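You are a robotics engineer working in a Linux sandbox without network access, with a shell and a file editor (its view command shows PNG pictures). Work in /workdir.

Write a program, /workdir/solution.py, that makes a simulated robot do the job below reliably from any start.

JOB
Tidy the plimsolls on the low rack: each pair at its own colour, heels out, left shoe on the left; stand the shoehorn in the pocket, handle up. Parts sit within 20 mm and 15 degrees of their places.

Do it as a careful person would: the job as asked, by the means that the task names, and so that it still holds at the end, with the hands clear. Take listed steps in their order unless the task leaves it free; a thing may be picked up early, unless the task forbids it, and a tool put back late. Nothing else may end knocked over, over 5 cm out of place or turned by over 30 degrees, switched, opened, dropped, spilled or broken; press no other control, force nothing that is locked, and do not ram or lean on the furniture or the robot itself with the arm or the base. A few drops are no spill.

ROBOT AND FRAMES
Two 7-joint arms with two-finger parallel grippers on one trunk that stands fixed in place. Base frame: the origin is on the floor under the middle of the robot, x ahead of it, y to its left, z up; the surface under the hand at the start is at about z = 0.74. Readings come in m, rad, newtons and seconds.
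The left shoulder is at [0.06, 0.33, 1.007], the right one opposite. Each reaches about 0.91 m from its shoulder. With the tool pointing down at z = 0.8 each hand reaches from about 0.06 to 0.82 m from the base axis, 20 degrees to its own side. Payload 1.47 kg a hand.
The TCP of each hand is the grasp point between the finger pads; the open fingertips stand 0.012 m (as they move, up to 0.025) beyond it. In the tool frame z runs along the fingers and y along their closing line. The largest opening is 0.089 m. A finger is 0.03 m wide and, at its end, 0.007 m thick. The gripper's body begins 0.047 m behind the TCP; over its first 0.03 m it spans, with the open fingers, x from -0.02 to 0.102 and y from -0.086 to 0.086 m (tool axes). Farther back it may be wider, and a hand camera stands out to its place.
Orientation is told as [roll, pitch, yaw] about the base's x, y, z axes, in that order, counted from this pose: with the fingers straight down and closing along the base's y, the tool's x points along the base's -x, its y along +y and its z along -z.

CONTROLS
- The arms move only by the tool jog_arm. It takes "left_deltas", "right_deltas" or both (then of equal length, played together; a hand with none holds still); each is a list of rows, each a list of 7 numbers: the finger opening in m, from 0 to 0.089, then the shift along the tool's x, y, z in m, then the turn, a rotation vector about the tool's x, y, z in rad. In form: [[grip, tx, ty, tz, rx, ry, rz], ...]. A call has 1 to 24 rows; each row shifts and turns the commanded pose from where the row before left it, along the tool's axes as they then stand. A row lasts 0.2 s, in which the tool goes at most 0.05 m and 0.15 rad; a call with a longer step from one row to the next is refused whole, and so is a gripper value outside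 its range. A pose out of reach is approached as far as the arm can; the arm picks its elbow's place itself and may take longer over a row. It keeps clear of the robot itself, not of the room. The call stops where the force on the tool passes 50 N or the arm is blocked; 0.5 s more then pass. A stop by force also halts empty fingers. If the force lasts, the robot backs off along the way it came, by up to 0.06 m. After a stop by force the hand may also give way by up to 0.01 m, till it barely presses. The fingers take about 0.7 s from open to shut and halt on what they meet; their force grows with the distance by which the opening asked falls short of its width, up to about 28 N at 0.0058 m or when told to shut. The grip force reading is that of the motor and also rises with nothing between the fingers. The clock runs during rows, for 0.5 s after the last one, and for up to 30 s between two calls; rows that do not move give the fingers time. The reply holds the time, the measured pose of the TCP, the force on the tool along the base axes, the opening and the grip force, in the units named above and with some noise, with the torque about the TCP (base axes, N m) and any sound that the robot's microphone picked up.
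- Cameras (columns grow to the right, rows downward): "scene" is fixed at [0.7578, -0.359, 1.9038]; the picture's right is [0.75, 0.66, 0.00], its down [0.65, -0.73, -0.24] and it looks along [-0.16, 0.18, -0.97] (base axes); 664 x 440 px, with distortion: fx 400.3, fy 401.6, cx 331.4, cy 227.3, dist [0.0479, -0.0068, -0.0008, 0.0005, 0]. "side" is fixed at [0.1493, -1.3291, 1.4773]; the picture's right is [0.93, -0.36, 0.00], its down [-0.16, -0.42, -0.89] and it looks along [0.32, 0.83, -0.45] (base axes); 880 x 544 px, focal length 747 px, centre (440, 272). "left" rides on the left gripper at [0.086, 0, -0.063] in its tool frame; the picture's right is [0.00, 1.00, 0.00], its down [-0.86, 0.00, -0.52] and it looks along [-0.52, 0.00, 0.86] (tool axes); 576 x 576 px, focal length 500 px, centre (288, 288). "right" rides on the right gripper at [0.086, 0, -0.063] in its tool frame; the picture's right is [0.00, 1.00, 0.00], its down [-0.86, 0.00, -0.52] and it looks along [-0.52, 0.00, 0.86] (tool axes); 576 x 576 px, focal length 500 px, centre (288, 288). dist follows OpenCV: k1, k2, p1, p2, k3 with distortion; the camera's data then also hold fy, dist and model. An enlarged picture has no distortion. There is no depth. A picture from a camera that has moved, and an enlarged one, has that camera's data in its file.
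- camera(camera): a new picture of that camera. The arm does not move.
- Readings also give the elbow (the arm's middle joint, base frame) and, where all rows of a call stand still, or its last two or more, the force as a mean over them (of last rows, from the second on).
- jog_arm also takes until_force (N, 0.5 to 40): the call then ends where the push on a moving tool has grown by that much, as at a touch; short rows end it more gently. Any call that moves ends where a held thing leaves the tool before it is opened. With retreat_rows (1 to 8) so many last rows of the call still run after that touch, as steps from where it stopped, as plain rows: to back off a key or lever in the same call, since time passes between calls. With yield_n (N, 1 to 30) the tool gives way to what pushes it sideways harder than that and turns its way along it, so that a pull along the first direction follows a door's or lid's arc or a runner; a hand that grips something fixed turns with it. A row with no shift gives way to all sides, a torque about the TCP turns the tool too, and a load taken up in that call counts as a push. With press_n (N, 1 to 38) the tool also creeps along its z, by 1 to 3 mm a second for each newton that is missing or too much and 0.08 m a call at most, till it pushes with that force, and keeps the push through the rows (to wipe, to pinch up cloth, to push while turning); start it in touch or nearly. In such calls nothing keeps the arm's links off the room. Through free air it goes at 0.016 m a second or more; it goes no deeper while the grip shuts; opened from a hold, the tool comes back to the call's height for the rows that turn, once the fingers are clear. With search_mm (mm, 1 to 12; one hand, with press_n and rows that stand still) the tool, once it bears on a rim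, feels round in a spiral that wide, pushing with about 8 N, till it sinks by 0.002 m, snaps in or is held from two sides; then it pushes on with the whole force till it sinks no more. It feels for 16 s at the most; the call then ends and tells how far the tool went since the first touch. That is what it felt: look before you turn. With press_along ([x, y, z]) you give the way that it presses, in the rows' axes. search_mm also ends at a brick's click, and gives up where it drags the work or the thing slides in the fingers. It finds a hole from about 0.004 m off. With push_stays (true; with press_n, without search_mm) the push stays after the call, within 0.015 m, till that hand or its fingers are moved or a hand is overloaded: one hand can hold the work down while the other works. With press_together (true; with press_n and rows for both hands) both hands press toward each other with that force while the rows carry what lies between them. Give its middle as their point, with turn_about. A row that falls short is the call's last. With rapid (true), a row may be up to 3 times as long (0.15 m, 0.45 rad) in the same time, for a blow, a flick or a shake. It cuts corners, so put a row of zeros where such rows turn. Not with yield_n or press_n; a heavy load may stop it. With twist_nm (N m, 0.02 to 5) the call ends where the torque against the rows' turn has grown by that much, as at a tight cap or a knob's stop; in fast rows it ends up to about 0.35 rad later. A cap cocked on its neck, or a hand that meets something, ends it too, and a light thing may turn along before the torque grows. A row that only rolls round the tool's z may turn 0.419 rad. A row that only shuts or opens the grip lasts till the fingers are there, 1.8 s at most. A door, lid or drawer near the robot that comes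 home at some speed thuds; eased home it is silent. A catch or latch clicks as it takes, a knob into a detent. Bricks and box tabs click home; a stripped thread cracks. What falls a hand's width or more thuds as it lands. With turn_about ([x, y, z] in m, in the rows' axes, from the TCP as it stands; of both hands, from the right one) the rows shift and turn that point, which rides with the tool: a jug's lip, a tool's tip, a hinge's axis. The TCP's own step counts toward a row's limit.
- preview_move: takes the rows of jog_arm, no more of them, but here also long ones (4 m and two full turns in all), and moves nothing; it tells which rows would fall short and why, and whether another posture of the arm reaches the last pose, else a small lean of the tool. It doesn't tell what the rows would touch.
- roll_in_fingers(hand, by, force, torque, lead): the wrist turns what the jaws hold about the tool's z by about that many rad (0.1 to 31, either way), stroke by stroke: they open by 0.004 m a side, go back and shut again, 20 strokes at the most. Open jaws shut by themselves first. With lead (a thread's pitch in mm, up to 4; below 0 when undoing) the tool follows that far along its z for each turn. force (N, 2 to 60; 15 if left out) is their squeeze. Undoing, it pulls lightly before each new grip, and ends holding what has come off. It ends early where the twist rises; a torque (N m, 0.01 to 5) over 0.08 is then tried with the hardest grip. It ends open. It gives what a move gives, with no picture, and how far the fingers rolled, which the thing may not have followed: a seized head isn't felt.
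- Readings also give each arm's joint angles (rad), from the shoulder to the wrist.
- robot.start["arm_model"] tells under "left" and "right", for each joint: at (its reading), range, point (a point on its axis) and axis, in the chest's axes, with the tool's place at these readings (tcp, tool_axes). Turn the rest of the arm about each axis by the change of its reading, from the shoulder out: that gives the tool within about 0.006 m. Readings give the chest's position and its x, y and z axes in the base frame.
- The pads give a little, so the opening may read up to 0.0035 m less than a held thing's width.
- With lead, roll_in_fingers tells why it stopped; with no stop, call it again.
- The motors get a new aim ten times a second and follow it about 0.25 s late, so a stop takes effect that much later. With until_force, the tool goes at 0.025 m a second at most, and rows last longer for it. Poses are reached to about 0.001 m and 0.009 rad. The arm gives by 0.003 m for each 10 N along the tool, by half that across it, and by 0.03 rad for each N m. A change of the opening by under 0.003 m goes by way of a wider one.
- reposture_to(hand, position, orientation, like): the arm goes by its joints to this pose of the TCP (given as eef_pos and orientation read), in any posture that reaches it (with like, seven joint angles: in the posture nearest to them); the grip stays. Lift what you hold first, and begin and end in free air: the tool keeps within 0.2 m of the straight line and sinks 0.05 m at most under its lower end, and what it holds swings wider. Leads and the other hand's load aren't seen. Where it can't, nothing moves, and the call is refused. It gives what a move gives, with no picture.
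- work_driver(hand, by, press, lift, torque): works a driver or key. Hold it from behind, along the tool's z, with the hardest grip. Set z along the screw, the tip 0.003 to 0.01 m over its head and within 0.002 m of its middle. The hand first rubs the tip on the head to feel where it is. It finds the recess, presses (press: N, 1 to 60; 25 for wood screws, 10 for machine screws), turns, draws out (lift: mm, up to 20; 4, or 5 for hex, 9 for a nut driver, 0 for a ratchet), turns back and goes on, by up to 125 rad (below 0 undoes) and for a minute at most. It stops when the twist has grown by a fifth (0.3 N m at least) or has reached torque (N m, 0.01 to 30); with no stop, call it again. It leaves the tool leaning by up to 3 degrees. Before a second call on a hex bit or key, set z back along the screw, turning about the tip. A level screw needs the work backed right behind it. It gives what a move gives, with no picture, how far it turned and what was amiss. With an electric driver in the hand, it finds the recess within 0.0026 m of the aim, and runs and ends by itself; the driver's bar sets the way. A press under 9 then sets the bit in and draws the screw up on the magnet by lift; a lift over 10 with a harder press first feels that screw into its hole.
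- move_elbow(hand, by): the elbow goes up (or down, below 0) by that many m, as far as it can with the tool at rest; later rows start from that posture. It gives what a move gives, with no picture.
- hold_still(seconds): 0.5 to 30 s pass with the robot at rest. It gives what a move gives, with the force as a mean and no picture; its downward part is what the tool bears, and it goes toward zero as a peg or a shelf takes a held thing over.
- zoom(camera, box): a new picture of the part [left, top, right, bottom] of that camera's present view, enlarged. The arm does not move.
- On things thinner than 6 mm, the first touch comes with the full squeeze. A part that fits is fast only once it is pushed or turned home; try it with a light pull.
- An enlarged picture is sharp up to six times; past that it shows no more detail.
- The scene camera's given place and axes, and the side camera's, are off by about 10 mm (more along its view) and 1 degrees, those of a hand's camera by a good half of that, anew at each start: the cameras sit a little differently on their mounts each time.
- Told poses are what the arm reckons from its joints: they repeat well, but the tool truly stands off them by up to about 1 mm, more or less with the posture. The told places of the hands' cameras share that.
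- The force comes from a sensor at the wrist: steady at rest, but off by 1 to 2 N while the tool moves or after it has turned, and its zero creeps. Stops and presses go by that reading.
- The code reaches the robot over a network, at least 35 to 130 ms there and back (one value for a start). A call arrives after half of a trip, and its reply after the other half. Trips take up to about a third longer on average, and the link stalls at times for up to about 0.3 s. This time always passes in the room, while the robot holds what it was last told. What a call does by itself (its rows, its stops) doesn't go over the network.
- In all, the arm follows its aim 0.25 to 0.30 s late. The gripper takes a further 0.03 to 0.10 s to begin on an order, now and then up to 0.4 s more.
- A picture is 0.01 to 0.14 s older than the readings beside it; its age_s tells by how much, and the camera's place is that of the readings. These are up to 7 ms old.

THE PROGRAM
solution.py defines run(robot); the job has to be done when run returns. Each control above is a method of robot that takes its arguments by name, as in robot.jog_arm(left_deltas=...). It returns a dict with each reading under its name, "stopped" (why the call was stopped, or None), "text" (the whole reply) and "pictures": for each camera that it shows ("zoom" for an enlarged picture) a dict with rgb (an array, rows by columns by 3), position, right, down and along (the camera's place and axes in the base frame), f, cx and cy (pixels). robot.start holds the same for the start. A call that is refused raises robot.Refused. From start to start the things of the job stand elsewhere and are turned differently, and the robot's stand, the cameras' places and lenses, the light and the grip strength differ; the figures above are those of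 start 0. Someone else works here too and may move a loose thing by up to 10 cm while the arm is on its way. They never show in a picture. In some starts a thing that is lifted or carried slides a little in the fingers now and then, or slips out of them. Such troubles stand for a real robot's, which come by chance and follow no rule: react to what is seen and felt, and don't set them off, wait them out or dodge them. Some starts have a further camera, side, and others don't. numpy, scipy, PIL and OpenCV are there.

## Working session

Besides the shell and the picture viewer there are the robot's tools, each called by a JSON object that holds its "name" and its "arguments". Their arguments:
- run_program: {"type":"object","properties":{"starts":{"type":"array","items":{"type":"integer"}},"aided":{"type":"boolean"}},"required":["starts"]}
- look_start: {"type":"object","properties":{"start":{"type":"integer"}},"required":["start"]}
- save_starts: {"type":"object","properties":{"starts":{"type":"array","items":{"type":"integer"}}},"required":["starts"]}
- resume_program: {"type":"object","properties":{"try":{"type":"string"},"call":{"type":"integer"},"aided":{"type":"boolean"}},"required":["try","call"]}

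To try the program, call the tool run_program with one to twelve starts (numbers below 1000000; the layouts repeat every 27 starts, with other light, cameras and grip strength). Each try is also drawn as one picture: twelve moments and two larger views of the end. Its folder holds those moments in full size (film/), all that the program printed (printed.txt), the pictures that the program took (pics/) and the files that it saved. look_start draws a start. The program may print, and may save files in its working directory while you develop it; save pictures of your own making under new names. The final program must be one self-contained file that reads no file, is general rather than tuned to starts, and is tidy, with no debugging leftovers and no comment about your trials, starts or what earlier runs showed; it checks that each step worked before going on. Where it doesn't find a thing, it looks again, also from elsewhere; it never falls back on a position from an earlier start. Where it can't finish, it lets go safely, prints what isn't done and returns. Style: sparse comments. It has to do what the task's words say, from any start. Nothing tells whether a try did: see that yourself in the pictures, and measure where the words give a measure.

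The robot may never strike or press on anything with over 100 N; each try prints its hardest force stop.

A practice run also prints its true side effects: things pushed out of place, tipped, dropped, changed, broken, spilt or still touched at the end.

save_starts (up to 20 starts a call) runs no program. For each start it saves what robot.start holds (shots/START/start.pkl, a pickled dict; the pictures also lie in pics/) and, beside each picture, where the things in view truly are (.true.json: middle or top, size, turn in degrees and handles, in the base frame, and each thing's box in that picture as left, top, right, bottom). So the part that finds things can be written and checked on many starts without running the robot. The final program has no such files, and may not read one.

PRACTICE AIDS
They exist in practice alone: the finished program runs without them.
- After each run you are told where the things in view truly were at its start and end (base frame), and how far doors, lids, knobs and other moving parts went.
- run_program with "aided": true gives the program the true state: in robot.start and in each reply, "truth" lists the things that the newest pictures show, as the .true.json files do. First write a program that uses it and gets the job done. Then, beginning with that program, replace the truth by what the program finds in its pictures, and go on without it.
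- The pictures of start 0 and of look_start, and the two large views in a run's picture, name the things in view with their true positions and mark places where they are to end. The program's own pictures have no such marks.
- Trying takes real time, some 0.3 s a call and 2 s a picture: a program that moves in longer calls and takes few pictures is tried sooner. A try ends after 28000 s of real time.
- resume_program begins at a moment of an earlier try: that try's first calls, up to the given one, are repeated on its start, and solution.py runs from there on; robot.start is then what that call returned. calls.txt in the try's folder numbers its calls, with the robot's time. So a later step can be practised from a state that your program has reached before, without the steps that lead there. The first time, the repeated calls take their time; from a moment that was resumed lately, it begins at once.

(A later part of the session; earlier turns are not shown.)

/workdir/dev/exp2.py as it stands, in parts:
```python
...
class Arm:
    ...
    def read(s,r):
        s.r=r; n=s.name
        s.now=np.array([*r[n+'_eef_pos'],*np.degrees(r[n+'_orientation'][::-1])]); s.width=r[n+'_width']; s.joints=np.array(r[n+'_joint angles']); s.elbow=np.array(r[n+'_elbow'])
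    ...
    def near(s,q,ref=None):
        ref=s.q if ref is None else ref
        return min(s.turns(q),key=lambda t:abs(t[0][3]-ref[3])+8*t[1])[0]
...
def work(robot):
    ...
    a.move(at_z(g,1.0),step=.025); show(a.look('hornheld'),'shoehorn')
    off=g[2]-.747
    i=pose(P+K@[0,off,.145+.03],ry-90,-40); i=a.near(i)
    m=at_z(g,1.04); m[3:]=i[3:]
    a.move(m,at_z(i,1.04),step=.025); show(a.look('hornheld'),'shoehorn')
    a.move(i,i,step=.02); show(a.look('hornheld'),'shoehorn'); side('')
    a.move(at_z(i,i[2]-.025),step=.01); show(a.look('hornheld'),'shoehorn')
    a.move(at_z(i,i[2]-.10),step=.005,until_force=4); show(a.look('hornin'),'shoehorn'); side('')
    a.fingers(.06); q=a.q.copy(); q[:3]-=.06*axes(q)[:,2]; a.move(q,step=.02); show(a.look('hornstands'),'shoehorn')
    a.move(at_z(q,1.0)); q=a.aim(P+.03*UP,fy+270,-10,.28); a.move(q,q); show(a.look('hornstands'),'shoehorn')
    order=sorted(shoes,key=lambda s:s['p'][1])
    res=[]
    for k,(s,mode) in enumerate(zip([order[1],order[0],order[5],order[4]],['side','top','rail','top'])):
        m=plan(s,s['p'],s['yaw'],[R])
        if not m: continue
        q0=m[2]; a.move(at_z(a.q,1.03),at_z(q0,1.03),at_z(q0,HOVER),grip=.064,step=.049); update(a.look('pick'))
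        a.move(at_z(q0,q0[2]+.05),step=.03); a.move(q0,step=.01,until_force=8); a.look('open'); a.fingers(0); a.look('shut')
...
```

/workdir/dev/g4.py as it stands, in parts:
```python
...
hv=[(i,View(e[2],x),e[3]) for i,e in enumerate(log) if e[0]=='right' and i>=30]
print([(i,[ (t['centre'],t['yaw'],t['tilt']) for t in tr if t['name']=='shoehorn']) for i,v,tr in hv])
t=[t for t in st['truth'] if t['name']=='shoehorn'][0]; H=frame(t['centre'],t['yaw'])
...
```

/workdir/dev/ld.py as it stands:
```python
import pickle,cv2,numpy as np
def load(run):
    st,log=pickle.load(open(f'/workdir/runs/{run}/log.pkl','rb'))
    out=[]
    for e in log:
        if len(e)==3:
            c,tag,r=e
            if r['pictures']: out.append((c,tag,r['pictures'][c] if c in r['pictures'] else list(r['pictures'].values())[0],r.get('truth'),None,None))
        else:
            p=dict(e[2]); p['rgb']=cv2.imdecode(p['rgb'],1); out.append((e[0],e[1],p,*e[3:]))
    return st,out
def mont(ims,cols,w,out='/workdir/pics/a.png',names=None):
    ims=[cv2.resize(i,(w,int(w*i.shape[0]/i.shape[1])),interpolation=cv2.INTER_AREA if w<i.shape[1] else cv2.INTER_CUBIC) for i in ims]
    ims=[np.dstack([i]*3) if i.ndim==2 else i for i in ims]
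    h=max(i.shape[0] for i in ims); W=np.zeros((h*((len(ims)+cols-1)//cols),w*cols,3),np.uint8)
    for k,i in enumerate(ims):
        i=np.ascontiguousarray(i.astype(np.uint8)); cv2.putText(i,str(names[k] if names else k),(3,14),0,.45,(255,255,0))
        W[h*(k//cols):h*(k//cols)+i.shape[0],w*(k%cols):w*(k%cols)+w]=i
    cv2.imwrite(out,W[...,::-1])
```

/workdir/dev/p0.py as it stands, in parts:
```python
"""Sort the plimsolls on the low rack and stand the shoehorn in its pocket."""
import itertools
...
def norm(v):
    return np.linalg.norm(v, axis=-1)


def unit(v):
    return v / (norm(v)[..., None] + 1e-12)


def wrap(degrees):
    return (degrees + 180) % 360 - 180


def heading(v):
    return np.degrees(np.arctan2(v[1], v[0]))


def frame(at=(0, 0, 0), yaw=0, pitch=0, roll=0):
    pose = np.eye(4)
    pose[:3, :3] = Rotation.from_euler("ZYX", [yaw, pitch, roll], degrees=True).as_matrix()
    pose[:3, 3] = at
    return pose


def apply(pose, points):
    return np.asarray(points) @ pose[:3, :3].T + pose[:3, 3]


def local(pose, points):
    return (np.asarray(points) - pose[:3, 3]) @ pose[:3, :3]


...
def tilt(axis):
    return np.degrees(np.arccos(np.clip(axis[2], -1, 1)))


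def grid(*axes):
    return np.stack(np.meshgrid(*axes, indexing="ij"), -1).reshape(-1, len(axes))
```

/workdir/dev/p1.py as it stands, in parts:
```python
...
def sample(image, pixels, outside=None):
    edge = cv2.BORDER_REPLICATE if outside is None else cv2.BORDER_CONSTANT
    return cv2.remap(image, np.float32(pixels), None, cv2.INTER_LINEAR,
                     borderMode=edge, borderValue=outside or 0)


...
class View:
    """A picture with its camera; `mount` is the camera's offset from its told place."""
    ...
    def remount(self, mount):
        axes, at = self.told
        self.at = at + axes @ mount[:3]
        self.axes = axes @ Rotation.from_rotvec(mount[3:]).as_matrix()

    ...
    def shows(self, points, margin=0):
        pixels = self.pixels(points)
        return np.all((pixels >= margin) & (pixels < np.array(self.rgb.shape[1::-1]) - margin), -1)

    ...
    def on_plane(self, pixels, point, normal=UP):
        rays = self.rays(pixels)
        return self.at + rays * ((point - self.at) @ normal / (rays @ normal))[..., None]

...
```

View /workdir/pics/a.png

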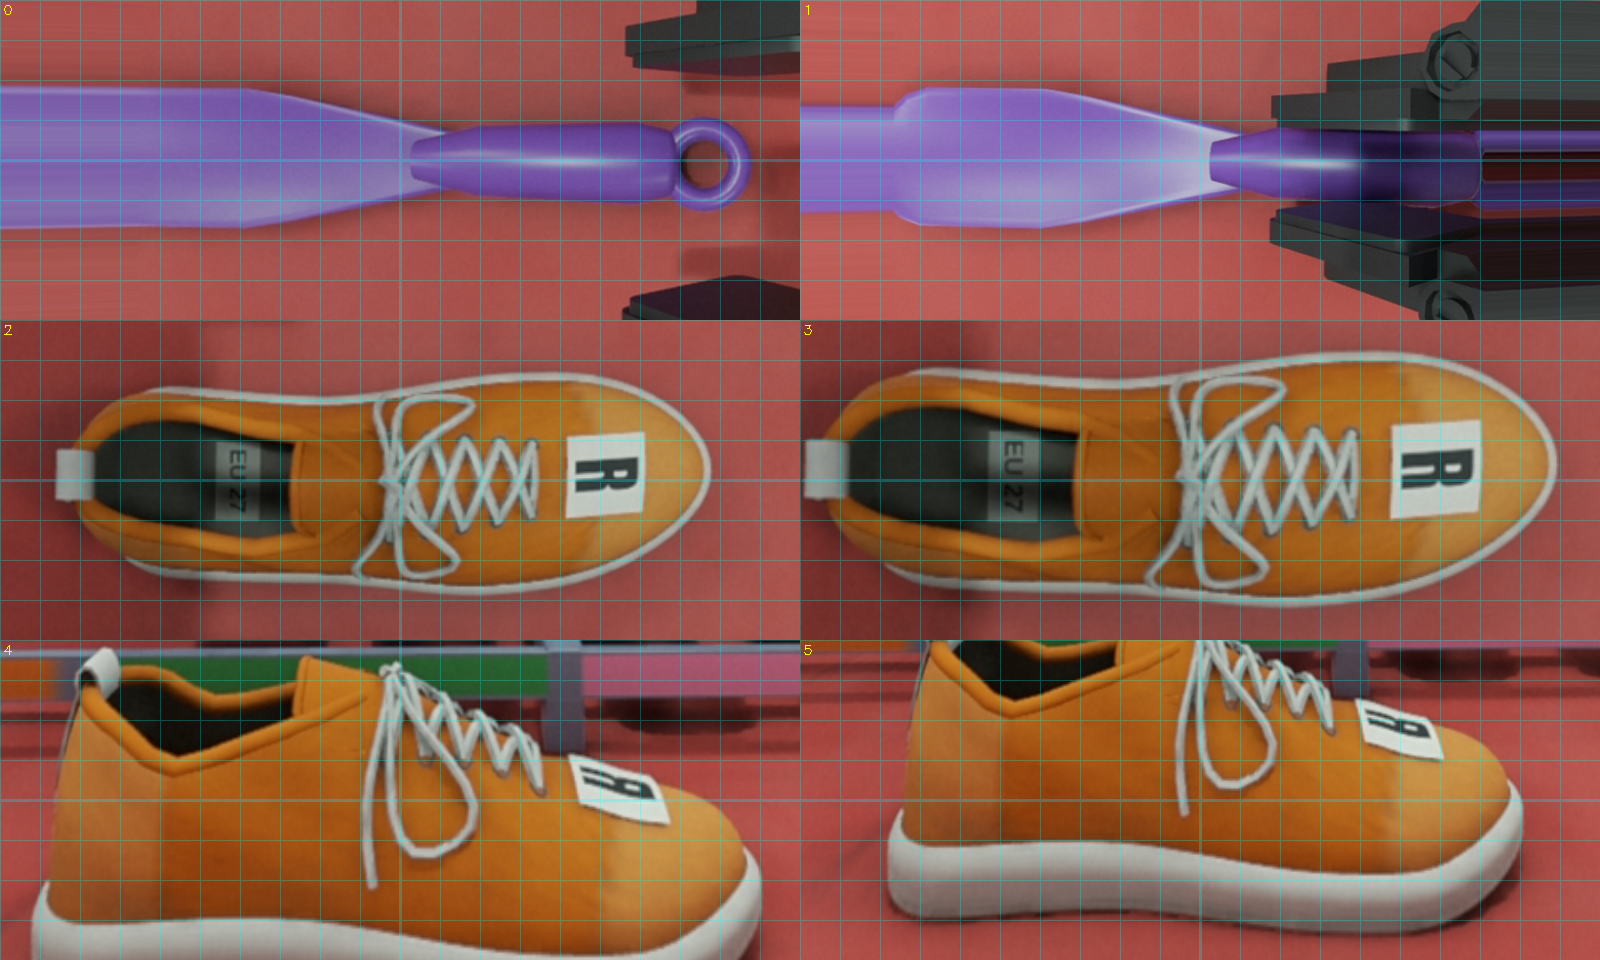

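```bash
cd /workdir && cat > dev/p2.py <<'EOF'
# ---------------------------------------------------------------- shoes and shoehorn

SHOE_LINES = np.array([  # a right shoe in mm: x, middle, half width, top of the sole, top
    [-87, -84, -78, -68, -55, -25, 0, 25, 42, 58, 72, 82, 88],
    [1, 1, 1, 1, 0, -1, -1, 0, 1.5, 2.5, 3.5, 3.5, 4],
    [6, 14, 21, 26, 27, 26, 28.5, 32, 32, 28.5, 22, 13, 3],
    [16, 16, 16, 16, 16, 16, 15, 13, 12, 12, 13, 14, 14],
    [18, 32, 58, 60, 61, 61, 60, 47, 39, 35, 30, 23, 16]])
HORN_LINES = np.array([  # from the blade's tip to the ring in mm: x, half width, half thickness
    [-87.5, -87, -85, -80, -70, -39, 4, 12, 22, 60, 68, 76, 84, 87.5],
    [2, 7, 12, 15.5, 17, 17.5, 8, 7, 8.5, 10, 8.5, 11.5, 8, 2],
    [0.5, 2, 2.5, 3, 3, 3, 4, 6, 8, 9, 6, 3, 3, 0.5]])
LABELS = {  # middle, rightward and downward side of the label on a shoe
    "L": np.array([[54, -1.8, 35.3], [-0.6, -19.1, 0.8], [-20.2, 1.9, 2.9]]) / 1000,
    "R": np.array([[54, 2.0, 35.4], [-0.2, -20.3, 0.2], [-20.3, -1.8, 3.5]]) / 1000,
}


class Thing:
    """A loose thing: rings of surface points, the tint of each, and where it was last seen."""

    def __init__(self, name, colour, rings, paint):
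        self.name, self.colour = name, colour
        round_ring = np.roll(rings, -1, 1) - np.roll(rings, 1, 1)
        self.normals = unit(np.cross(round_ring, np.gradient(rings, axis=0))).reshape(-1, 3)
        self.points = rings.reshape(-1, 3) / 1000
        self.paint = paint.ravel()
        self.middle = (self.points.min(0) + self.points.max(0)) / 2
        self.pose = None
        self.lost = True
        self.misses = 0
        self.placings = 0

    def cloud(self):
        return apply(self.pose, self.points)

    def centre(self):
        return apply(self.pose, self.middle)


class Shoe(Thing):
    def __init__(self, colour, side):
        self.side = side
        x = np.r_[-87, -84:-77:2, -73:83:5, 85, 88][:, None]
        middle, half, sole, top = (np.interp(x, SHOE_LINES[0], line) for line in SHOE_LINES[1:])
        across = np.array([0.17, 0.5, 0.82, 0.98, 1, 1, 0.92, 0.91, 0.88, 0.82, 0.72, 0.57, 0.37, 0.13])
        rise = np.array([-1, -1, -1, -0.8, -0.5, -0.2, 0.08, 0.25, 0.42, 0.58, 0.73, 0.86, 0.95, 1])
        across, rise = np.r_[across, -across[::-1]], np.r_[rise, rise[::-1]]
        y = half * across
        z = sole + rise * np.where(rise > 0, top - sole, sole)
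        z = np.minimum(z, np.interp(x, [-76, -55, -30, -25], [58, 47, 51, 61]))
        x = x + 0 * y
        paint = np.select(
            [rise + 0 * x == -1, rise + 0 * x < 0,
             (x > -71) & (x < -29) & (abs(y) < 12),
             (x > 44) & (x < 64) & (abs(y) < 10),
             (x > -8) & (x < 36) & (abs(y) < 14) | (x > -8) & (x < 18) & (z > 24) | (x < -74) & (abs(y) < 7)],
            ["gum", "white", "dark", "mixed", "mixed"], colour)
        y = y + (middle if side == "R" else -middle)
        super().__init__(f"{colour} {side} plimsoll", colour, np.stack([x, y, z], -1), paint)

    def pose_from(self, view, letter, level):
        """Its pose if it stands flat at that level, and how badly the label's shape fits that."""
        middle, right, down = LABELS[self.side]
        at = view.on_plane(letter.at, UP * (level + middle[2]))
        ends = letter.at + np.array([letter.span.T, -letter.span.T]) / 2
        normal = UP
        for _ in range(3):
            sides = np.subtract(*view.on_plane(ends, at, normal))
            turn = (sides[:, :2] @ [1, 1j] / (np.array([right, down])[:, :2] @ [1, 1j])) @ [1, 2]
            pose = frame(at, np.angle(turn, deg=True))
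            normal = pose[:3, :3] @ unit(np.cross(down, right))
        return pose @ frame(-middle), norm(sides @ pose[:3, :3] - [right, down]).max() / norm(down)


class Horn(Thing):
    def __init__(self):
        x = np.r_[-87.5, -87, -85, -80:85:5, 85, 87.5][:, None]
        half, thick = (np.interp(x, HORN_LINES[0], line) for line in HORN_LINES[1:])
        angle = np.radians(np.arange(0, 360, 20))
        angle = np.arctan2(np.sqrt(thick) * np.sin(angle), np.sqrt(half) * np.cos(angle))
        rings = np.stack([x + 0 * angle, half * np.cos(angle), thick * np.sin(angle)], -1)
        super().__init__("shoehorn", "purple", rings, np.full(angle.shape, "purple"))


class Matcher:
    """Finds the pose in which a thing best explains some views.

    `decoys` are point clouds of other things of the same colour; they count as unknown.
    """

    def __init__(self, thing, views, decoys=()):
        self.thing, self.views = thing, views
        paints, self.layer = np.unique(thing.paint, return_inverse=True)
        self.atlases, self.traces = [], []
        for view in views:
            maps = dict(view.maps)
            maps["gum"] = np.uint8(0.9 * cv2.add(maps["orange"], maps["yellow"]) * self.dull(view))
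            cap = np.full_like(maps["gum"], 255)
            for cloud in decoys:
                if view.shows(cloud).any():
                    cv2.fillConvexPoly(cap, cv2.convexHull(np.int32(view.pixels(cloud).clip(-3000, 3000))), 90)
            maps[thing.colour] = np.minimum(maps[thing.colour], cap)
            maps["mixed"] = cv2.add(maps[thing.colour], maps["white"])
            self.atlases.append(np.vstack([np.pad(maps[p], 2, constant_values=90) for p in paints]))
            trace = np.max([maps[p] for p in paints if p in (thing.colour, "gum")], 0)
            self.traces.append(cv2.GaussianBlur(trace, (0, 0), 7))

    @staticmethod
    def dull(view):
        light = view.rgb.max(2)
        return light < 0.85 * np.percentile(light, 80)

    def likeness(self, turns, centres, every=1, rim=0.0025):
        points = np.float32(self.thing.points - self.thing.middle)[::every]
        normals, layer = np.float32(self.thing.normals)[::every], self.layer[::every]
        total = 0
        for view, atlas in zip(self.views, self.atlases):
            eye = np.einsum("nij,ni->nj", turns, view.at - centres)
            facing = (eye @ normals.T - (points * normals).sum(1)) / norm(eye)[:, None]
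            axes, origin = np.float32(view.axes.T @ turns), np.float32((centres - view.at) @ view.axes)
            height, width = view.rgb.shape[:2]

            def shade(offset):
                x, y, z = (axes @ (points + offset * normals).T + origin[..., None]).transpose(1, 0, 2)
                scale = np.float32(view.focal[0]) / np.maximum(z, 0.01)
                columns = np.clip(x * scale + float(view.centre[0]) + 2, 0, width + 3)
                rows = np.clip(y * scale + float(view.centre[1]) + 2, 0, height + 3)
                return cv2.remap(atlas, columns, rows + np.float32(layer * (height + 4)), cv2.INTER_LINEAR) / 255

            front = np.clip(3 * facing, 0, 1)
            edge = np.clip(1 - abs(facing) / 0.4, 0, 1)
            total += 0.7 * (front * shade(0)).sum(1) / (front.sum(1) + 1)
            total += 0.3 * (edge * (shade(-rim) - shade(rim))).sum(1) / (edge.sum(1) + 1)
        sunk = TABLE - 0.004 - (turns[:, 2] @ points.T).min(1) - centres[:, 2]
        return total / len(self.views) - 10 * np.maximum(sunk, 0)

    def climb(self, turns, centres, stages):
        for keep, children, spread, every in stages:
            best = np.argsort(-self.likeness(turns, centres, every))[:keep]
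            turns, centres = turns[best], centres[best]
            for _ in range(4):
                steps = RNG.normal(size=(len(turns), children, 6)) * spread
                steps[:, 0] = 0
                twist = Rotation.from_rotvec(steps[..., 3:].reshape(-1, 3) * [35, 15, 15]).as_matrix()
                turns = np.repeat(turns, children, 0) @ twist
                centres = (centres[:, None] + steps[..., :3]).reshape(-1, 3)
                scores = self.likeness(turns, centres, every, 0.001 + spread / 2).reshape(-1, children)
                best = scores.argmax(1) + children * np.arange(len(scores))
                turns, centres = turns[best], centres[best]
        best = scores.max(1).argmax()
        pose = frame(centres[best])
        pose[:3, :3] = turns[best]
        return pose @ frame(-self.thing.middle), scores.max()

    def refine(self, pose):
        return self.climb(np.repeat(pose[None, :3, :3], 3, 0), np.tile(apply(pose, self.thing.middle), (3, 1)),
                          [(3, 50, 0.004, 1), (2, 60, 0.002, 1), (1, 100, 0.001, 1), (1, 100, 0.0004, 1)])

    def search(self, near):
        reach = np.arange(-0.25, 0.25, 0.01)
        spots = grid(near[0] + reach, near[1] + reach, TABLE + np.arange(0.008, 0.18, 0.012))
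        trace = np.mean([sample(t, v.pixels(spots).reshape(len(reach), -1, 2), 50).ravel()
                         for v, t in zip(self.views, self.traces)], 0)
        odds = (trace + 1) ** 8
        centres = RNG.choice(spots, 5000, p=odds / odds.sum())
        angles = RNG.uniform(-180, 180, (5000, 3)) * [1, 0.5, 1]
        angles[:, 1:] *= RNG.uniform(0.1, 1, (5000, 2))
        turns = Rotation.from_euler("ZYX", angles, degrees=True).as_matrix()
        pose, _ = self.climb(turns, centres, [(200, 8, 0.012, 9), (60, 16, 0.008, 5), (16, 30, 0.004, 3),
                                              (6, 40, 0.002, 1)])
        return self.refine(pose)


EOF
cat > dev/p3.py <<'EOF'
# ---------------------------------------------------------------- the rack
# Its frame lies on the table under the middle of the bars, with x toward the board of cards.

BARS = 0.045
BOARD = 0.100
CARD_PITCH = 0.172
CARD_LETTER = np.array([0.0332, 0.109])  # size and height
POCKET = np.array([0.0, -0.5487, 0.075])
POCKET_FLOOR = 0.011
SLOTS = {"L": 0.0395, "R": -0.0395}


def card_middle(index):
    return (2.5 - index) * CARD_PITCH


def rack_cloud():
    along = np.arange(-0.535, 0.536, 0.005)
    arc = np.radians(np.arange(0, 181, 3))
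    parts = [grid([0.100, 0.106], along[3:-3], [0.06, 0.08, 0.1, 0.115, 0.132]),
             grid([-0.093, -0.068, -0.024, 0.021, 0.065], along, [0.045]),
             grid(np.arange(-0.093, 0.104, 0.005), [-0.535, -0.52, 0.52, 0.535], [0.025, 0.049]),
             grid(np.arange(-0.024, 0.025, 0.004), [-0.0115, 0.0115], [-0.04, -0.02, 0]) + POCKET]
    for end, (out, side) in itertools.product((-0.527, 0.527), ((0.0065, 0), (0, 0.0065), (0, -0.0065))):
        parts.append(np.stack([0.005 + (0.092 + out) * np.cos(arc), end + side + 0 * arc,
                               0.047 + (0.072 + out) * np.sin(arc)], -1))
    return np.vstack(parts)


def rough_rack(view):
    """The row of shoes as seen from afar; x points away from the robot."""
    xs, ys = np.arange(0.1, 1.1, 0.01), np.arange(-1.1, 1.1, 0.01)
    found = []
    for yaw in range(-30, 31):
        pixels = view.pixels(apply(frame(yaw=yaw), grid(xs, ys, [TABLE + 0.07]))).reshape(len(xs), -1, 2)
        flat = {name: np.float32(sample(view.maps[name], pixels, 0)) / 255 for name in (*COLOURS, "red")}
        inner = {name: cv2.boxFilter(m, -1, (105, 19), normalize=False) for name, m in flat.items()}
        outer = cv2.boxFilter(flat["red"], -1, (125, 29), normalize=False) - inner["red"]
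        score = sum(np.minimum(inner[c] / 60, 1) for c in COLOURS) / 6 + outer / 1630 - inner["red"] / 1995
        i, j = np.unravel_index(score.argmax(), score.shape)
        found.append((score.max(), frame(yaw=yaw) @ frame([xs[i], ys[j], TABLE])))
    return max(found, key=lambda f: f[0])


def letter_level(view, letter):
    """The height of a letter on a card or on a shoe that stands on the rack, else None."""
    at = view.on_plane(letter.at + np.outer([0.5, -0.5], letter.span[:, 0]), UP * (TABLE + CARD_LETTER[1]))
    size = norm(at[0] - at[1]) / CARD_LETTER[0]
    if abs(size - 1) < 0.15 and letter.paper in COLOURS:
        return CARD_LETTER[1]
    if 0.45 < size < 0.62 and letter.paper == "white":
        return BARS + LABELS[letter.side][0, 2]
    return None


def landmarks(views):
    """Sightings of the letters, grouped by letter."""
    groups = {}
    for view in views:
        for letter in view.letters:
            level = letter_level(view, letter)
            if level:
                colour = letter.paper if level == CARD_LETTER[1] else letter.around
                groups.setdefault((level, colour, letter.side), []).append((view, letter))
    return groups


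def calibrate(views):
    """The camera offset with which all views agree on where the letters are, or None."""
    groups = {key: seen for key, seen in landmarks(views).items() if len(seen) > 1}
    if sum(map(len, groups.values())) < 16:
        return None

    def scatter(x):
        for view in views:
            view.remount(x[:6])
        out = [x * [0.02, 0.02, 0.02, 0.015, 0.015, 0.015, 0.3]]
        for (level, _, _), seen in groups.items():
            spots = np.array([view.on_plane(letter.at, UP * (TABLE + level + x[6])) for view, letter in seen])
            out.append(np.ravel(spots - np.roll(spots, 1, 0)))
        return np.concatenate(out)

    x = least_squares(scatter, np.zeros(7), loss="soft_l1", f_scale=0.001, x_scale=0.01).x
    x = least_squares(scatter, x, loss="cauchy", f_scale=0.0007, x_scale=0.01).x
    return x[:6] if np.percentile(abs(scatter(x)), 80) < 0.0015 else None


def read_cards(views):
    """The rack's pose and the colours of its cards from left to right, or None."""
    seen = [(view.on_plane(letter.at + np.outer([0, 0.5, -0.5], letter.span[:, 0]), UP * (TABLE + level)), colour, side)
            for (level, colour, side), group in landmarks(views).items() if level == CARD_LETTER[1]
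            for view, letter in group]
    if {colour for _, colour, _ in seen} != set(COLOURS):
        return None
    leftward = unit(np.median([at[2] - at[1] for at, _, _ in seen], 0))
    order = sorted(COLOURS, key=lambda c: -np.median([at[0] @ leftward for at, colour, _ in seen if colour == c]))
    spots = np.array([at[0] for at, _, _ in seen])
    places = np.array([[BOARD, card_middle(order.index(colour)) + SLOTS[side], 0] for _, colour, side in seen])

    def errors(x):
        return (apply(frame([x[0], x[1], TABLE], x[2]), places) - spots)[:, :2].ravel()

    x = least_squares(errors, [*spots.mean(0)[:2], heading(leftward) - 90]).x
    x = least_squares(errors, x, loss="soft_l1", f_scale=0.001).x
    return (frame([x[0], x[1], TABLE], x[2]), order) if np.percentile(abs(errors(x)), 80) < 0.004 else None


def find_pocket(view, rack, expected):
    """The middle of the pocket's dark rim, in the rack's frame, or None."""
    shifts = grid(np.arange(-0.012, 0.012, 0.0005), np.arange(-0.008, 0.008, 0.0005), [0])
    outward = np.sign(expected[1])

    def darkness(grow):
        rim = np.vstack([grid(np.linspace(-0.02, 0.02, 12), [outward * (0.0115 + grow)], [0]),
                         grid([-0.0235 - grow, 0.0235 + grow], outward * np.linspace(-0.002, 0.009, 6), [0])])
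        pixels = view.pixels(apply(rack, expected + shifts[:, None] + rim))
        return 1 - sample(view.maps["red"], pixels).mean(1) / 255

    contrast = darkness(-0.0007) + darkness(-0.002) - darkness(0.0007) - darkness(0.002)
    return expected + shifts[contrast.argmax()] if contrast.max() > 1 else None


EOF
cat > dev/env.py <<'EOF'
import sys,time,json; sys.path.insert(0,'/workdir/dev')
from ld import *
exec(''.join(open(f'/workdir/dev/p{i}.py').read() for i in range(4)))
np.set_printoptions(precision=4,suppress=True,linewidth=200)
def true_rack(tr):
    rk=[t for t in tr if 'low' in t['name']][0]; sh=[t for t in tr if t['name'].endswith('plimsoll')]
    d=np.subtract(sh[4]['centre'],sh[6]['centre']); return frame([*rk['centre'][:2],.74],heading(d)-90.15)@frame([-.007,.0115,0])
def draw(v,thing,pose):
    im=v.rgb.copy(); P=apply(pose,thing.points); n=thing.normals@pose[:3,:3].T; f=(unit(v.at-P)*n).sum(1)
    for (x,y),ff,p in zip(v.pixels(P),f,thing.paint):
        if ff>-.05: cv2.circle(im,(int(round(x)),int(round(y))),1,dict(white=(255,0,0),dark=(0,255,255),gum=(255,255,0),mixed=(0,0,0)).get(p,(255,255,255)),-1)
    return im
EOF
cat > dev/g5.py <<'EOF'
from env import *
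for s in range(27):
    d=pickle.load(open(f'shots/{s}/start.pkl','rb')); K=true_rack(json.load(open(f'shots/{s}/pics/000_scene.true.json'))['things'])
    t0=time.time(); sc,F=rough_rack(View(d['pictures']['scene'])); print(s,round(sc,2),((F-K)[:2,3]*1000).round(),round((heading(F[:,0])-heading(K[:,0])+90)%180-90,1),end=' | ')
print(time.time()-t0)
for r in ('007_start2','007_start10','007_start26','008_start3','008_start7','008_start14'):
    st,log=load(r); K=true_rack(st['truth']); M={}; V=[]
    for c in ('left','right'):
        vs=[View(e[2]) for e in log if e[1]=='survey' and e[0]==c]
        if vs: M[c]=calibrate(vs); V+=vs; print(r,c,(M[c]*1000).round(1))
    rc=read_cards(V)
    if rc: print('  rack',local(K,rc[0][:3,3])*1000,wrap(heading(rc[0][:,0])-heading(K[:,0])),rc[1]); K=rc[0]
    E=[]
    for e in log:
        if e[0]=='scene': continue
        v=View(e[2],M[e[0]])
        if e[1]=='pocket': print('  pocket',find_pocket(v,K,POCKET))
        if e[1] in('pick','placed','open','survey'):
            for l in v.letters:
                if l.paper!='white' or l.around not in COLOURS: continue
                s=Shoe(l.around,l.side); o=sorted([s.pose_from(v,l,z) for z in (.74,.785)],key=lambda o:o[1]); P,mis=o[0]
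                c=[t for t in e[3] if t['name'].startswith(l.around+' pl')]
                if not c: continue
                t=min(c,key=lambda t:norm(t['centre']-P[:3,3]))
                er=[*(local(frame([*t['centre'][:2],t['foot_top_z'][0]],t['yaw']),P[:3,3])*1000),wrap(heading(P[:,0])-t['yaw']),mis*100,o[1][1]*100]
                if t['tilt']<3 and mis<.3: E.append(er)
                if mis<.3 and (mis>.08 or norm(er[:3])>5): print('    odd',e[1],s.name,np.round(er,1),t['tilt'],l.at.round())
    print(len(E),np.percentile(E,[2,50,98],axis=0).round(1).T.tolist())
EOF
PYTHONPATH=dev python dev/g5.py
```

```text
Traceback (most recent call last):
  File "/workdir/dev/g5.py", line 1, in <module>
    from env import *
  File "/workdir/dev/env.py", line 2, in <module>
    from ld import *
  File "/workdir/dev/ld.py", line 1, in <module>
    import pickle,cv2,numpy as np
ModuleNotFoundError: No module named 'cv2'
```

```bash
cd /workdir && python dev/g5.py
```

```text
0 1.56 [-33. -20.] 1.4 | 1 1.76 [  6. -31.] -0.4 | 2 1.64 [  2. -16.] 0.2 | 3 1.7 [27. -0.] -0.3 | 4 1.7 [12. -8.] 0.8 | 5 1.63 [15. 16.] -0.1 | 6 1.64 [  1. -38.] 0.7 | 7 1.63 [ 11. -10.] 1.0 | 8 1.81 [-20. -20.] 0.6 | 9 1.67 [ 1. -6.] 1.7 | 10 1.75 [ 7. 10.] 1.7 | 11 1.61 [18. 12.] 2.6 | 12 1.63 [ -4. -21.] 0.5 | 13 1.72 [ 2. -9.] -1.1 | 14 1.82 [ 15. -22.] 0.2 | 15 1.78 [-6. -2.] -0.0 | 16 1.73 [ 10. -13.] 0.0 | 17 1.67 [ 23. -45.] -1.0 | 18 1.6 [  3. -27.] 1.1 | 19 1.79 [18. -7.] -0.6 | 20 1.57 [11. -2.] -0.5 | 21 1.64 [23.  7.] 0.0 | 22 1.74 [16. 10.] -0.4 | 23 1.57 [15. 46.] 0.2 | 24 1.74 [ -0. -34.] 0.6 | 25 1.58 [-24. -13.] -0.9 | 26 1.6 [13. 25.] 1.0 | 0.22813200950622559
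007_start2 left [-3.9 -3.2  4.1  8.4  7.1 -6.5]
007_start2 right [ -3.9  -0.8  -3.2 -17.5  -1.9   0.1]
  rack [0.1807 1.1243 0.    ] -0.05482902494171071 ['yellow', 'blue', 'pink', 'green', 'orange', 'white']
    odd survey white R plimsoll [-0.   1.1  0.  -1.5  8.2 24.2] 0 [120. 327.]
    odd survey white R plimsoll [ 0.5 -1.3  0.   1.9 10.  25.9] 0 [548. 283.]
    odd pick white R plimsoll [ 0.1 -1.7  0.   1.9 10.7 34.7] 0 [497. 343.]
    odd placed blue R plimsoll [-0.1 -1.6  0.   1.3  9.  33.5] 0 [503. 355.]
  pocket [ 0.     -0.5497  0.075 ]
121 [[-1.2, -0.0, 1.1], [-2.4, -0.1, 2.3], [0.0, 0.0, 0.0], [-1.9, 0.0, 2.3], [0.4, 1.6, 8.6], [13.9, 21.6, 28.2]]
007_start10 left [  1.1  -3.7   8.6 -10.5   6.6  -0.4]
007_start10 right [ 0.7 -2.  13.9 -9.6  3.3 -3.2]
  rack [-0.0657  0.4398  0.    ] -0.18119971879644936 ['yellow', 'blue', 'pink', 'green', 'orange', 'white']
    odd survey white R plimsoll [-0.  -0.   0.   1.5 10.8 27.4] 0 [289. 378.]
    odd pick green L plimsoll [-0.7 -0.   0.   3.4  9.3 16.6] 0 [252. 485.]
    odd pick blue R plimsoll [ 1.8 -0.9  0.   1.9 10.8 36.4] 0 [490. 363.]
    odd placed green L plimsoll [-0.3  0.4  0.   3.1 10.4 17.4] 0 [245. 483.]
    odd pick white R plimsoll [-2.   2.7  0.  -2.9  9.  37.9] 0 [115. 264.]
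    odd placed blue R plimsoll [ 1.5 -0.6  0.   1.7  9.8 35. ] 0 [496. 345.]
  pocket [ 0.002  -0.5492  0.075 ]
121 [[-2.0, -0.5, 1.7], [-2.2, 0.4, 1.8], [0.0, 0.0, 0.0], [-1.4, 0.0, 3.0], [1.0, 2.9, 10.2], [14.1, 18.9, 34.1]]
007_start26 left [ 0.9  4.1  0.3  1.8 -2.   0.7]
007_start26 right [  1.1   4.4   5.9  -4.6 -12.7  -7.2]
  rack [1.6618 2.1016 0.    ] -0.014950221138207098 ['yellow', 'blue', 'pink', 'green', 'orange', 'white']
    odd pick white L plimsoll [-0.7 -1.9  0.   1.  11.2 24.9] 0 [292.  10.]
    odd pick white R plimsoll [ 0.6 -1.   0.   2.9 12.  38.1] 0 [497. 288.]
    odd placed white L plimsoll [-0.  -1.3  0.   0.6  8.1 25. ] 0 [292.   1.]
    odd pick green L plimsoll [ 0.   0.1  0.   2.7  9.6 28.7] 0 [61. 26.]
    odd placed yellow L plimsoll [-1.4 -0.7  0.   2.9 11.1 30.1] 0 [44. -0.]
    odd placed green R plimsoll [-3.2  5.1  0.  -2.4  4.6 24.7] 0 [566. 458.]
    odd pick white R plimsoll [  1.2 272.8   0.   -3.3   8.2  23.4] 0 [564. 455.]
  pocket [-0.0015 -0.5492  0.075 ]
95 [[-2.4, -0.1, 1.2], [-3.4, -0.2, 4.7], [0.0, 0.0, 0.0], [-2.7, 0.2, 2.7], [0.6, 2.2, 11.1], [13.2, 21.7, 31.0]]
008_start3 right [ 5.  -0.9 -2.   1.2 -2.9  8.8]
  pocket [ 0.0005 -0.5487  0.075 ]
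  pocket None
    odd pick orange L plimsoll [-0.2 -0.3  0.   1.4 11.1 23.7] 0 [556.  20.]
    odd open white L plimsoll [-0.5 -0.9  0.   1.9 16.4 40.6] 0 [347.  23.]
39 [[-0.6, 0.1, 0.8], [-1.2, 0.3, 1.5], [0.0, 0.0, 0.0], [-1.0, 0.1, 1.9], [0.4, 1.5, 12.4], [14.3, 16.5, 60.8]]
008_start7 right [-1.1  1.9 -3.6 -6.9 12.4 -4.3]
    odd survey white R plimsoll [-0.9 -3.4  0.   2.3  9.7 25.4] 0 [563. 278.]
  pocket [-0.0005 -0.5487  0.075 ]
  pocket None
    odd pick white R plimsoll [-1.1 -2.9  0.   2.1  9.7 33.4] 0 [484. 338.]
37 [[-1.1, 0.5, 1.0], [-3.0, 0.6, 1.7], [0.0, 0.0, 0.0], [-1.4, -0.2, 2.1], [0.4, 1.5, 9.7], [14.0, 17.4, 53.8]]
008_start14 right [-3.4 -5.6  2.   7.6 -8.  -6.8]
  pocket [ 0.0015 -0.5477  0.075 ]
  pocket None
    odd pick white R plimsoll [ 0.5 -2.9  0.   3.1 12.3 39.8] 0 [512. 325.]
36 [[-1.9, -1.0, 1.0], [-1.7, 0.0, 1.2], [0.0, 0.0, 0.0], [-1.6, -0.0, 1.9], [0.5, 1.6, 6.3], [13.0, 16.7, 61.6]]
```

```bash
cd /workdir && cat > dev/g6.py <<'EOF'
from env import *
ims=[]
for r in ('008_start3','008_start7','008_start14'):
    st,log=load(r); K=true_rack(st['truth']); M=calibrate([View(e[2]) for e in log if e[1]=='survey'])
    sh=[t for t in st['truth'] if t['name'].endswith('plimsoll')]
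    T={(t['name'].split()[0],'LR'[i%2]):frame([*t['centre'][:2],.785],t['yaw']) for i,t in enumerate(sh)}
    L=[e for e in log if e[1]=='lost']
    for k,(c,side) in enumerate([('yellow','R'),('green','L'),('white','L'),('pink','R')]):
        es=L[5*k+2:5*k+5]; vs=[View(e[2],M) for e in es]; s=Shoe(c,side); mate=T[c,'L' if side=='R' else 'R']
        t=max([t for e in L[5*k:5*k+5] for t in e[3] if t['name']==c+' plimsoll'],key=lambda t:norm(t['centre']-mate[:3,3]))
        card=apply(K,grid([.1],card_middle(COLOURS.index(c))+np.array([-.08,.08]),[.059,.125]))
        t0=time.time(); m=Matcher(s,vs,[apply(mate,s.points),card]); P,sc=m.search(np.array(t['centre'])+.04); s.pose=P
        print(r,s.name,round(sc,2),((s.centre()-t['centre'])*1000).round(),round(heading(P[:,0])),t['yaw'],round(tilt(P[:,2])),t['tilt'],round(time.time()-t0,1),[round(m.search(np.array(t['centre']))[1],2) for _ in range(2)])
        ims.append(draw(vs[1],s,P))
    # absent things
    print('  absent',[(c,round(Matcher(Shoe(c,'R'),vs,[apply(T[c,x],s.points) for x in 'LR']).search(np.array(t['centre']))[1],2)) for c in ('blue','orange')])
    h=Horn(); t=[t for t in st['truth'] if t['name']=='shoehorn'][0]; es=[e for e in log if e[1]=='horn']
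    vs=[View(e[2],M) for e in es[1:]]; P,sc=Matcher(h,vs).search(np.array(t['centre'])); print('  horn',round(sc,2),(P[:3,3]-t['centre'])*1000,heading(P[:,0]),t['yaw'],tilt(P[:,0]),tilt(P[:,2])); ims.append(draw(vs[1],h,P))
    es=[e for e in log if e[1]=='hornstands']; t=[t for t in es[0][3] if t['name']=='shoehorn'][0]
    vs=[View(e[2],M) for e in es]; P,sc=Matcher(h,vs).search(np.array(t['centre'])); print('  stands',round(sc,2),(P[:3,3]-t['centre'])*1000,tilt(P[:,0])); ims.append(draw(vs[0],h,P))
mont(ims,6,270)
EOF
python dev/g6.py
```

```text
008_start3 yellow R plimsoll 0.73 [-0. -1. -7.] 87 85.0 0 0 1.5 [np.float64(0.73), np.float64(0.73)]
008_start3 green L plimsoll 0.69 [ -0.   1. -11.] -96 -94.0 39 38 1.7 [np.float64(0.69), np.float64(0.69)]
008_start3 white L plimsoll 0.72 [-2.  0. -1.] 173 174.0 3 0 1.8 [np.float64(0.72), np.float64(0.72)]
008_start3 pink R plimsoll 0.72 [-0. -3. -7.] -1 -3.0 38 33 1.6 [np.float64(0.72), np.float64(0.72)]
  absent [('blue', np.float64(0.32)), ('orange', np.float64(0.33))]
  horn 0.74 [ 0.2807 -0.3394  0.356 ] -98.5862792477324 -99.0 83.97857978262752 6.098602393075944
  stands 0.71 [ -0.5877 -48.2479  15.8381] 60.53658135424207
008_start7 yellow R plimsoll 0.74 [-0. -1. -6.] 90 89.0 0 0 1.9 [np.float64(0.74), np.float64(0.75)]
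008_start7 green L plimsoll 0.72 [-1. -2. -7.] -127 -125.0 5 3 1.8 [np.float64(0.72), np.float64(0.72)]
008_start7 white L plimsoll 0.79 [ 1. -1. -2.] 127 127.0 40 38 1.6 [np.float64(0.79), np.float64(0.78)]
008_start7 pink R plimsoll 0.67 [ -4.  -5. -12.] 8 8.0 87 85 1.7 [np.float64(0.68), np.float64(0.68)]
  absent [('blue', np.float64(0.36)), ('orange', np.float64(0.27))]
  horn 0.71 [-0.358   0.0619 -0.9407] -100.87659554561824 -101.0 86.69036340866819 17.89423255655621
  stands 0.71 [  1.4463 -36.7412  19.1614] 60.405600066215655
008_start14 yellow R plimsoll 0.71 [ 1.  0. -5.] 84 83.0 1 0 2.2 [np.float64(0.72), np.float64(0.72)]
008_start14 green L plimsoll 0.71 [ 2. -0. -8.] -140 -139.0 10 9 1.6 [np.float64(0.71), np.float64(0.71)]
008_start14 white L plimsoll 0.49 [ 5.  5. -1.] 106 108.0 112 109 1.9 [np.float64(0.49), np.float64(0.46)]
008_start14 pink R plimsoll 0.71 [-0. -1. -7.] 58 59.0 35 26 1.6 [np.float64(0.71), np.float64(0.71)]
  absent [('blue', np.float64(0.39)), ('orange', np.float64(0.41))]
  horn 0.7 [ 1.2557 -0.1328 -2.3958] -98.2347637196803 -98.0 87.2074678668946 15.485945287935154
  stands 0.72 [  2.2518 -30.268   28.8177] 61.892269504593024
```

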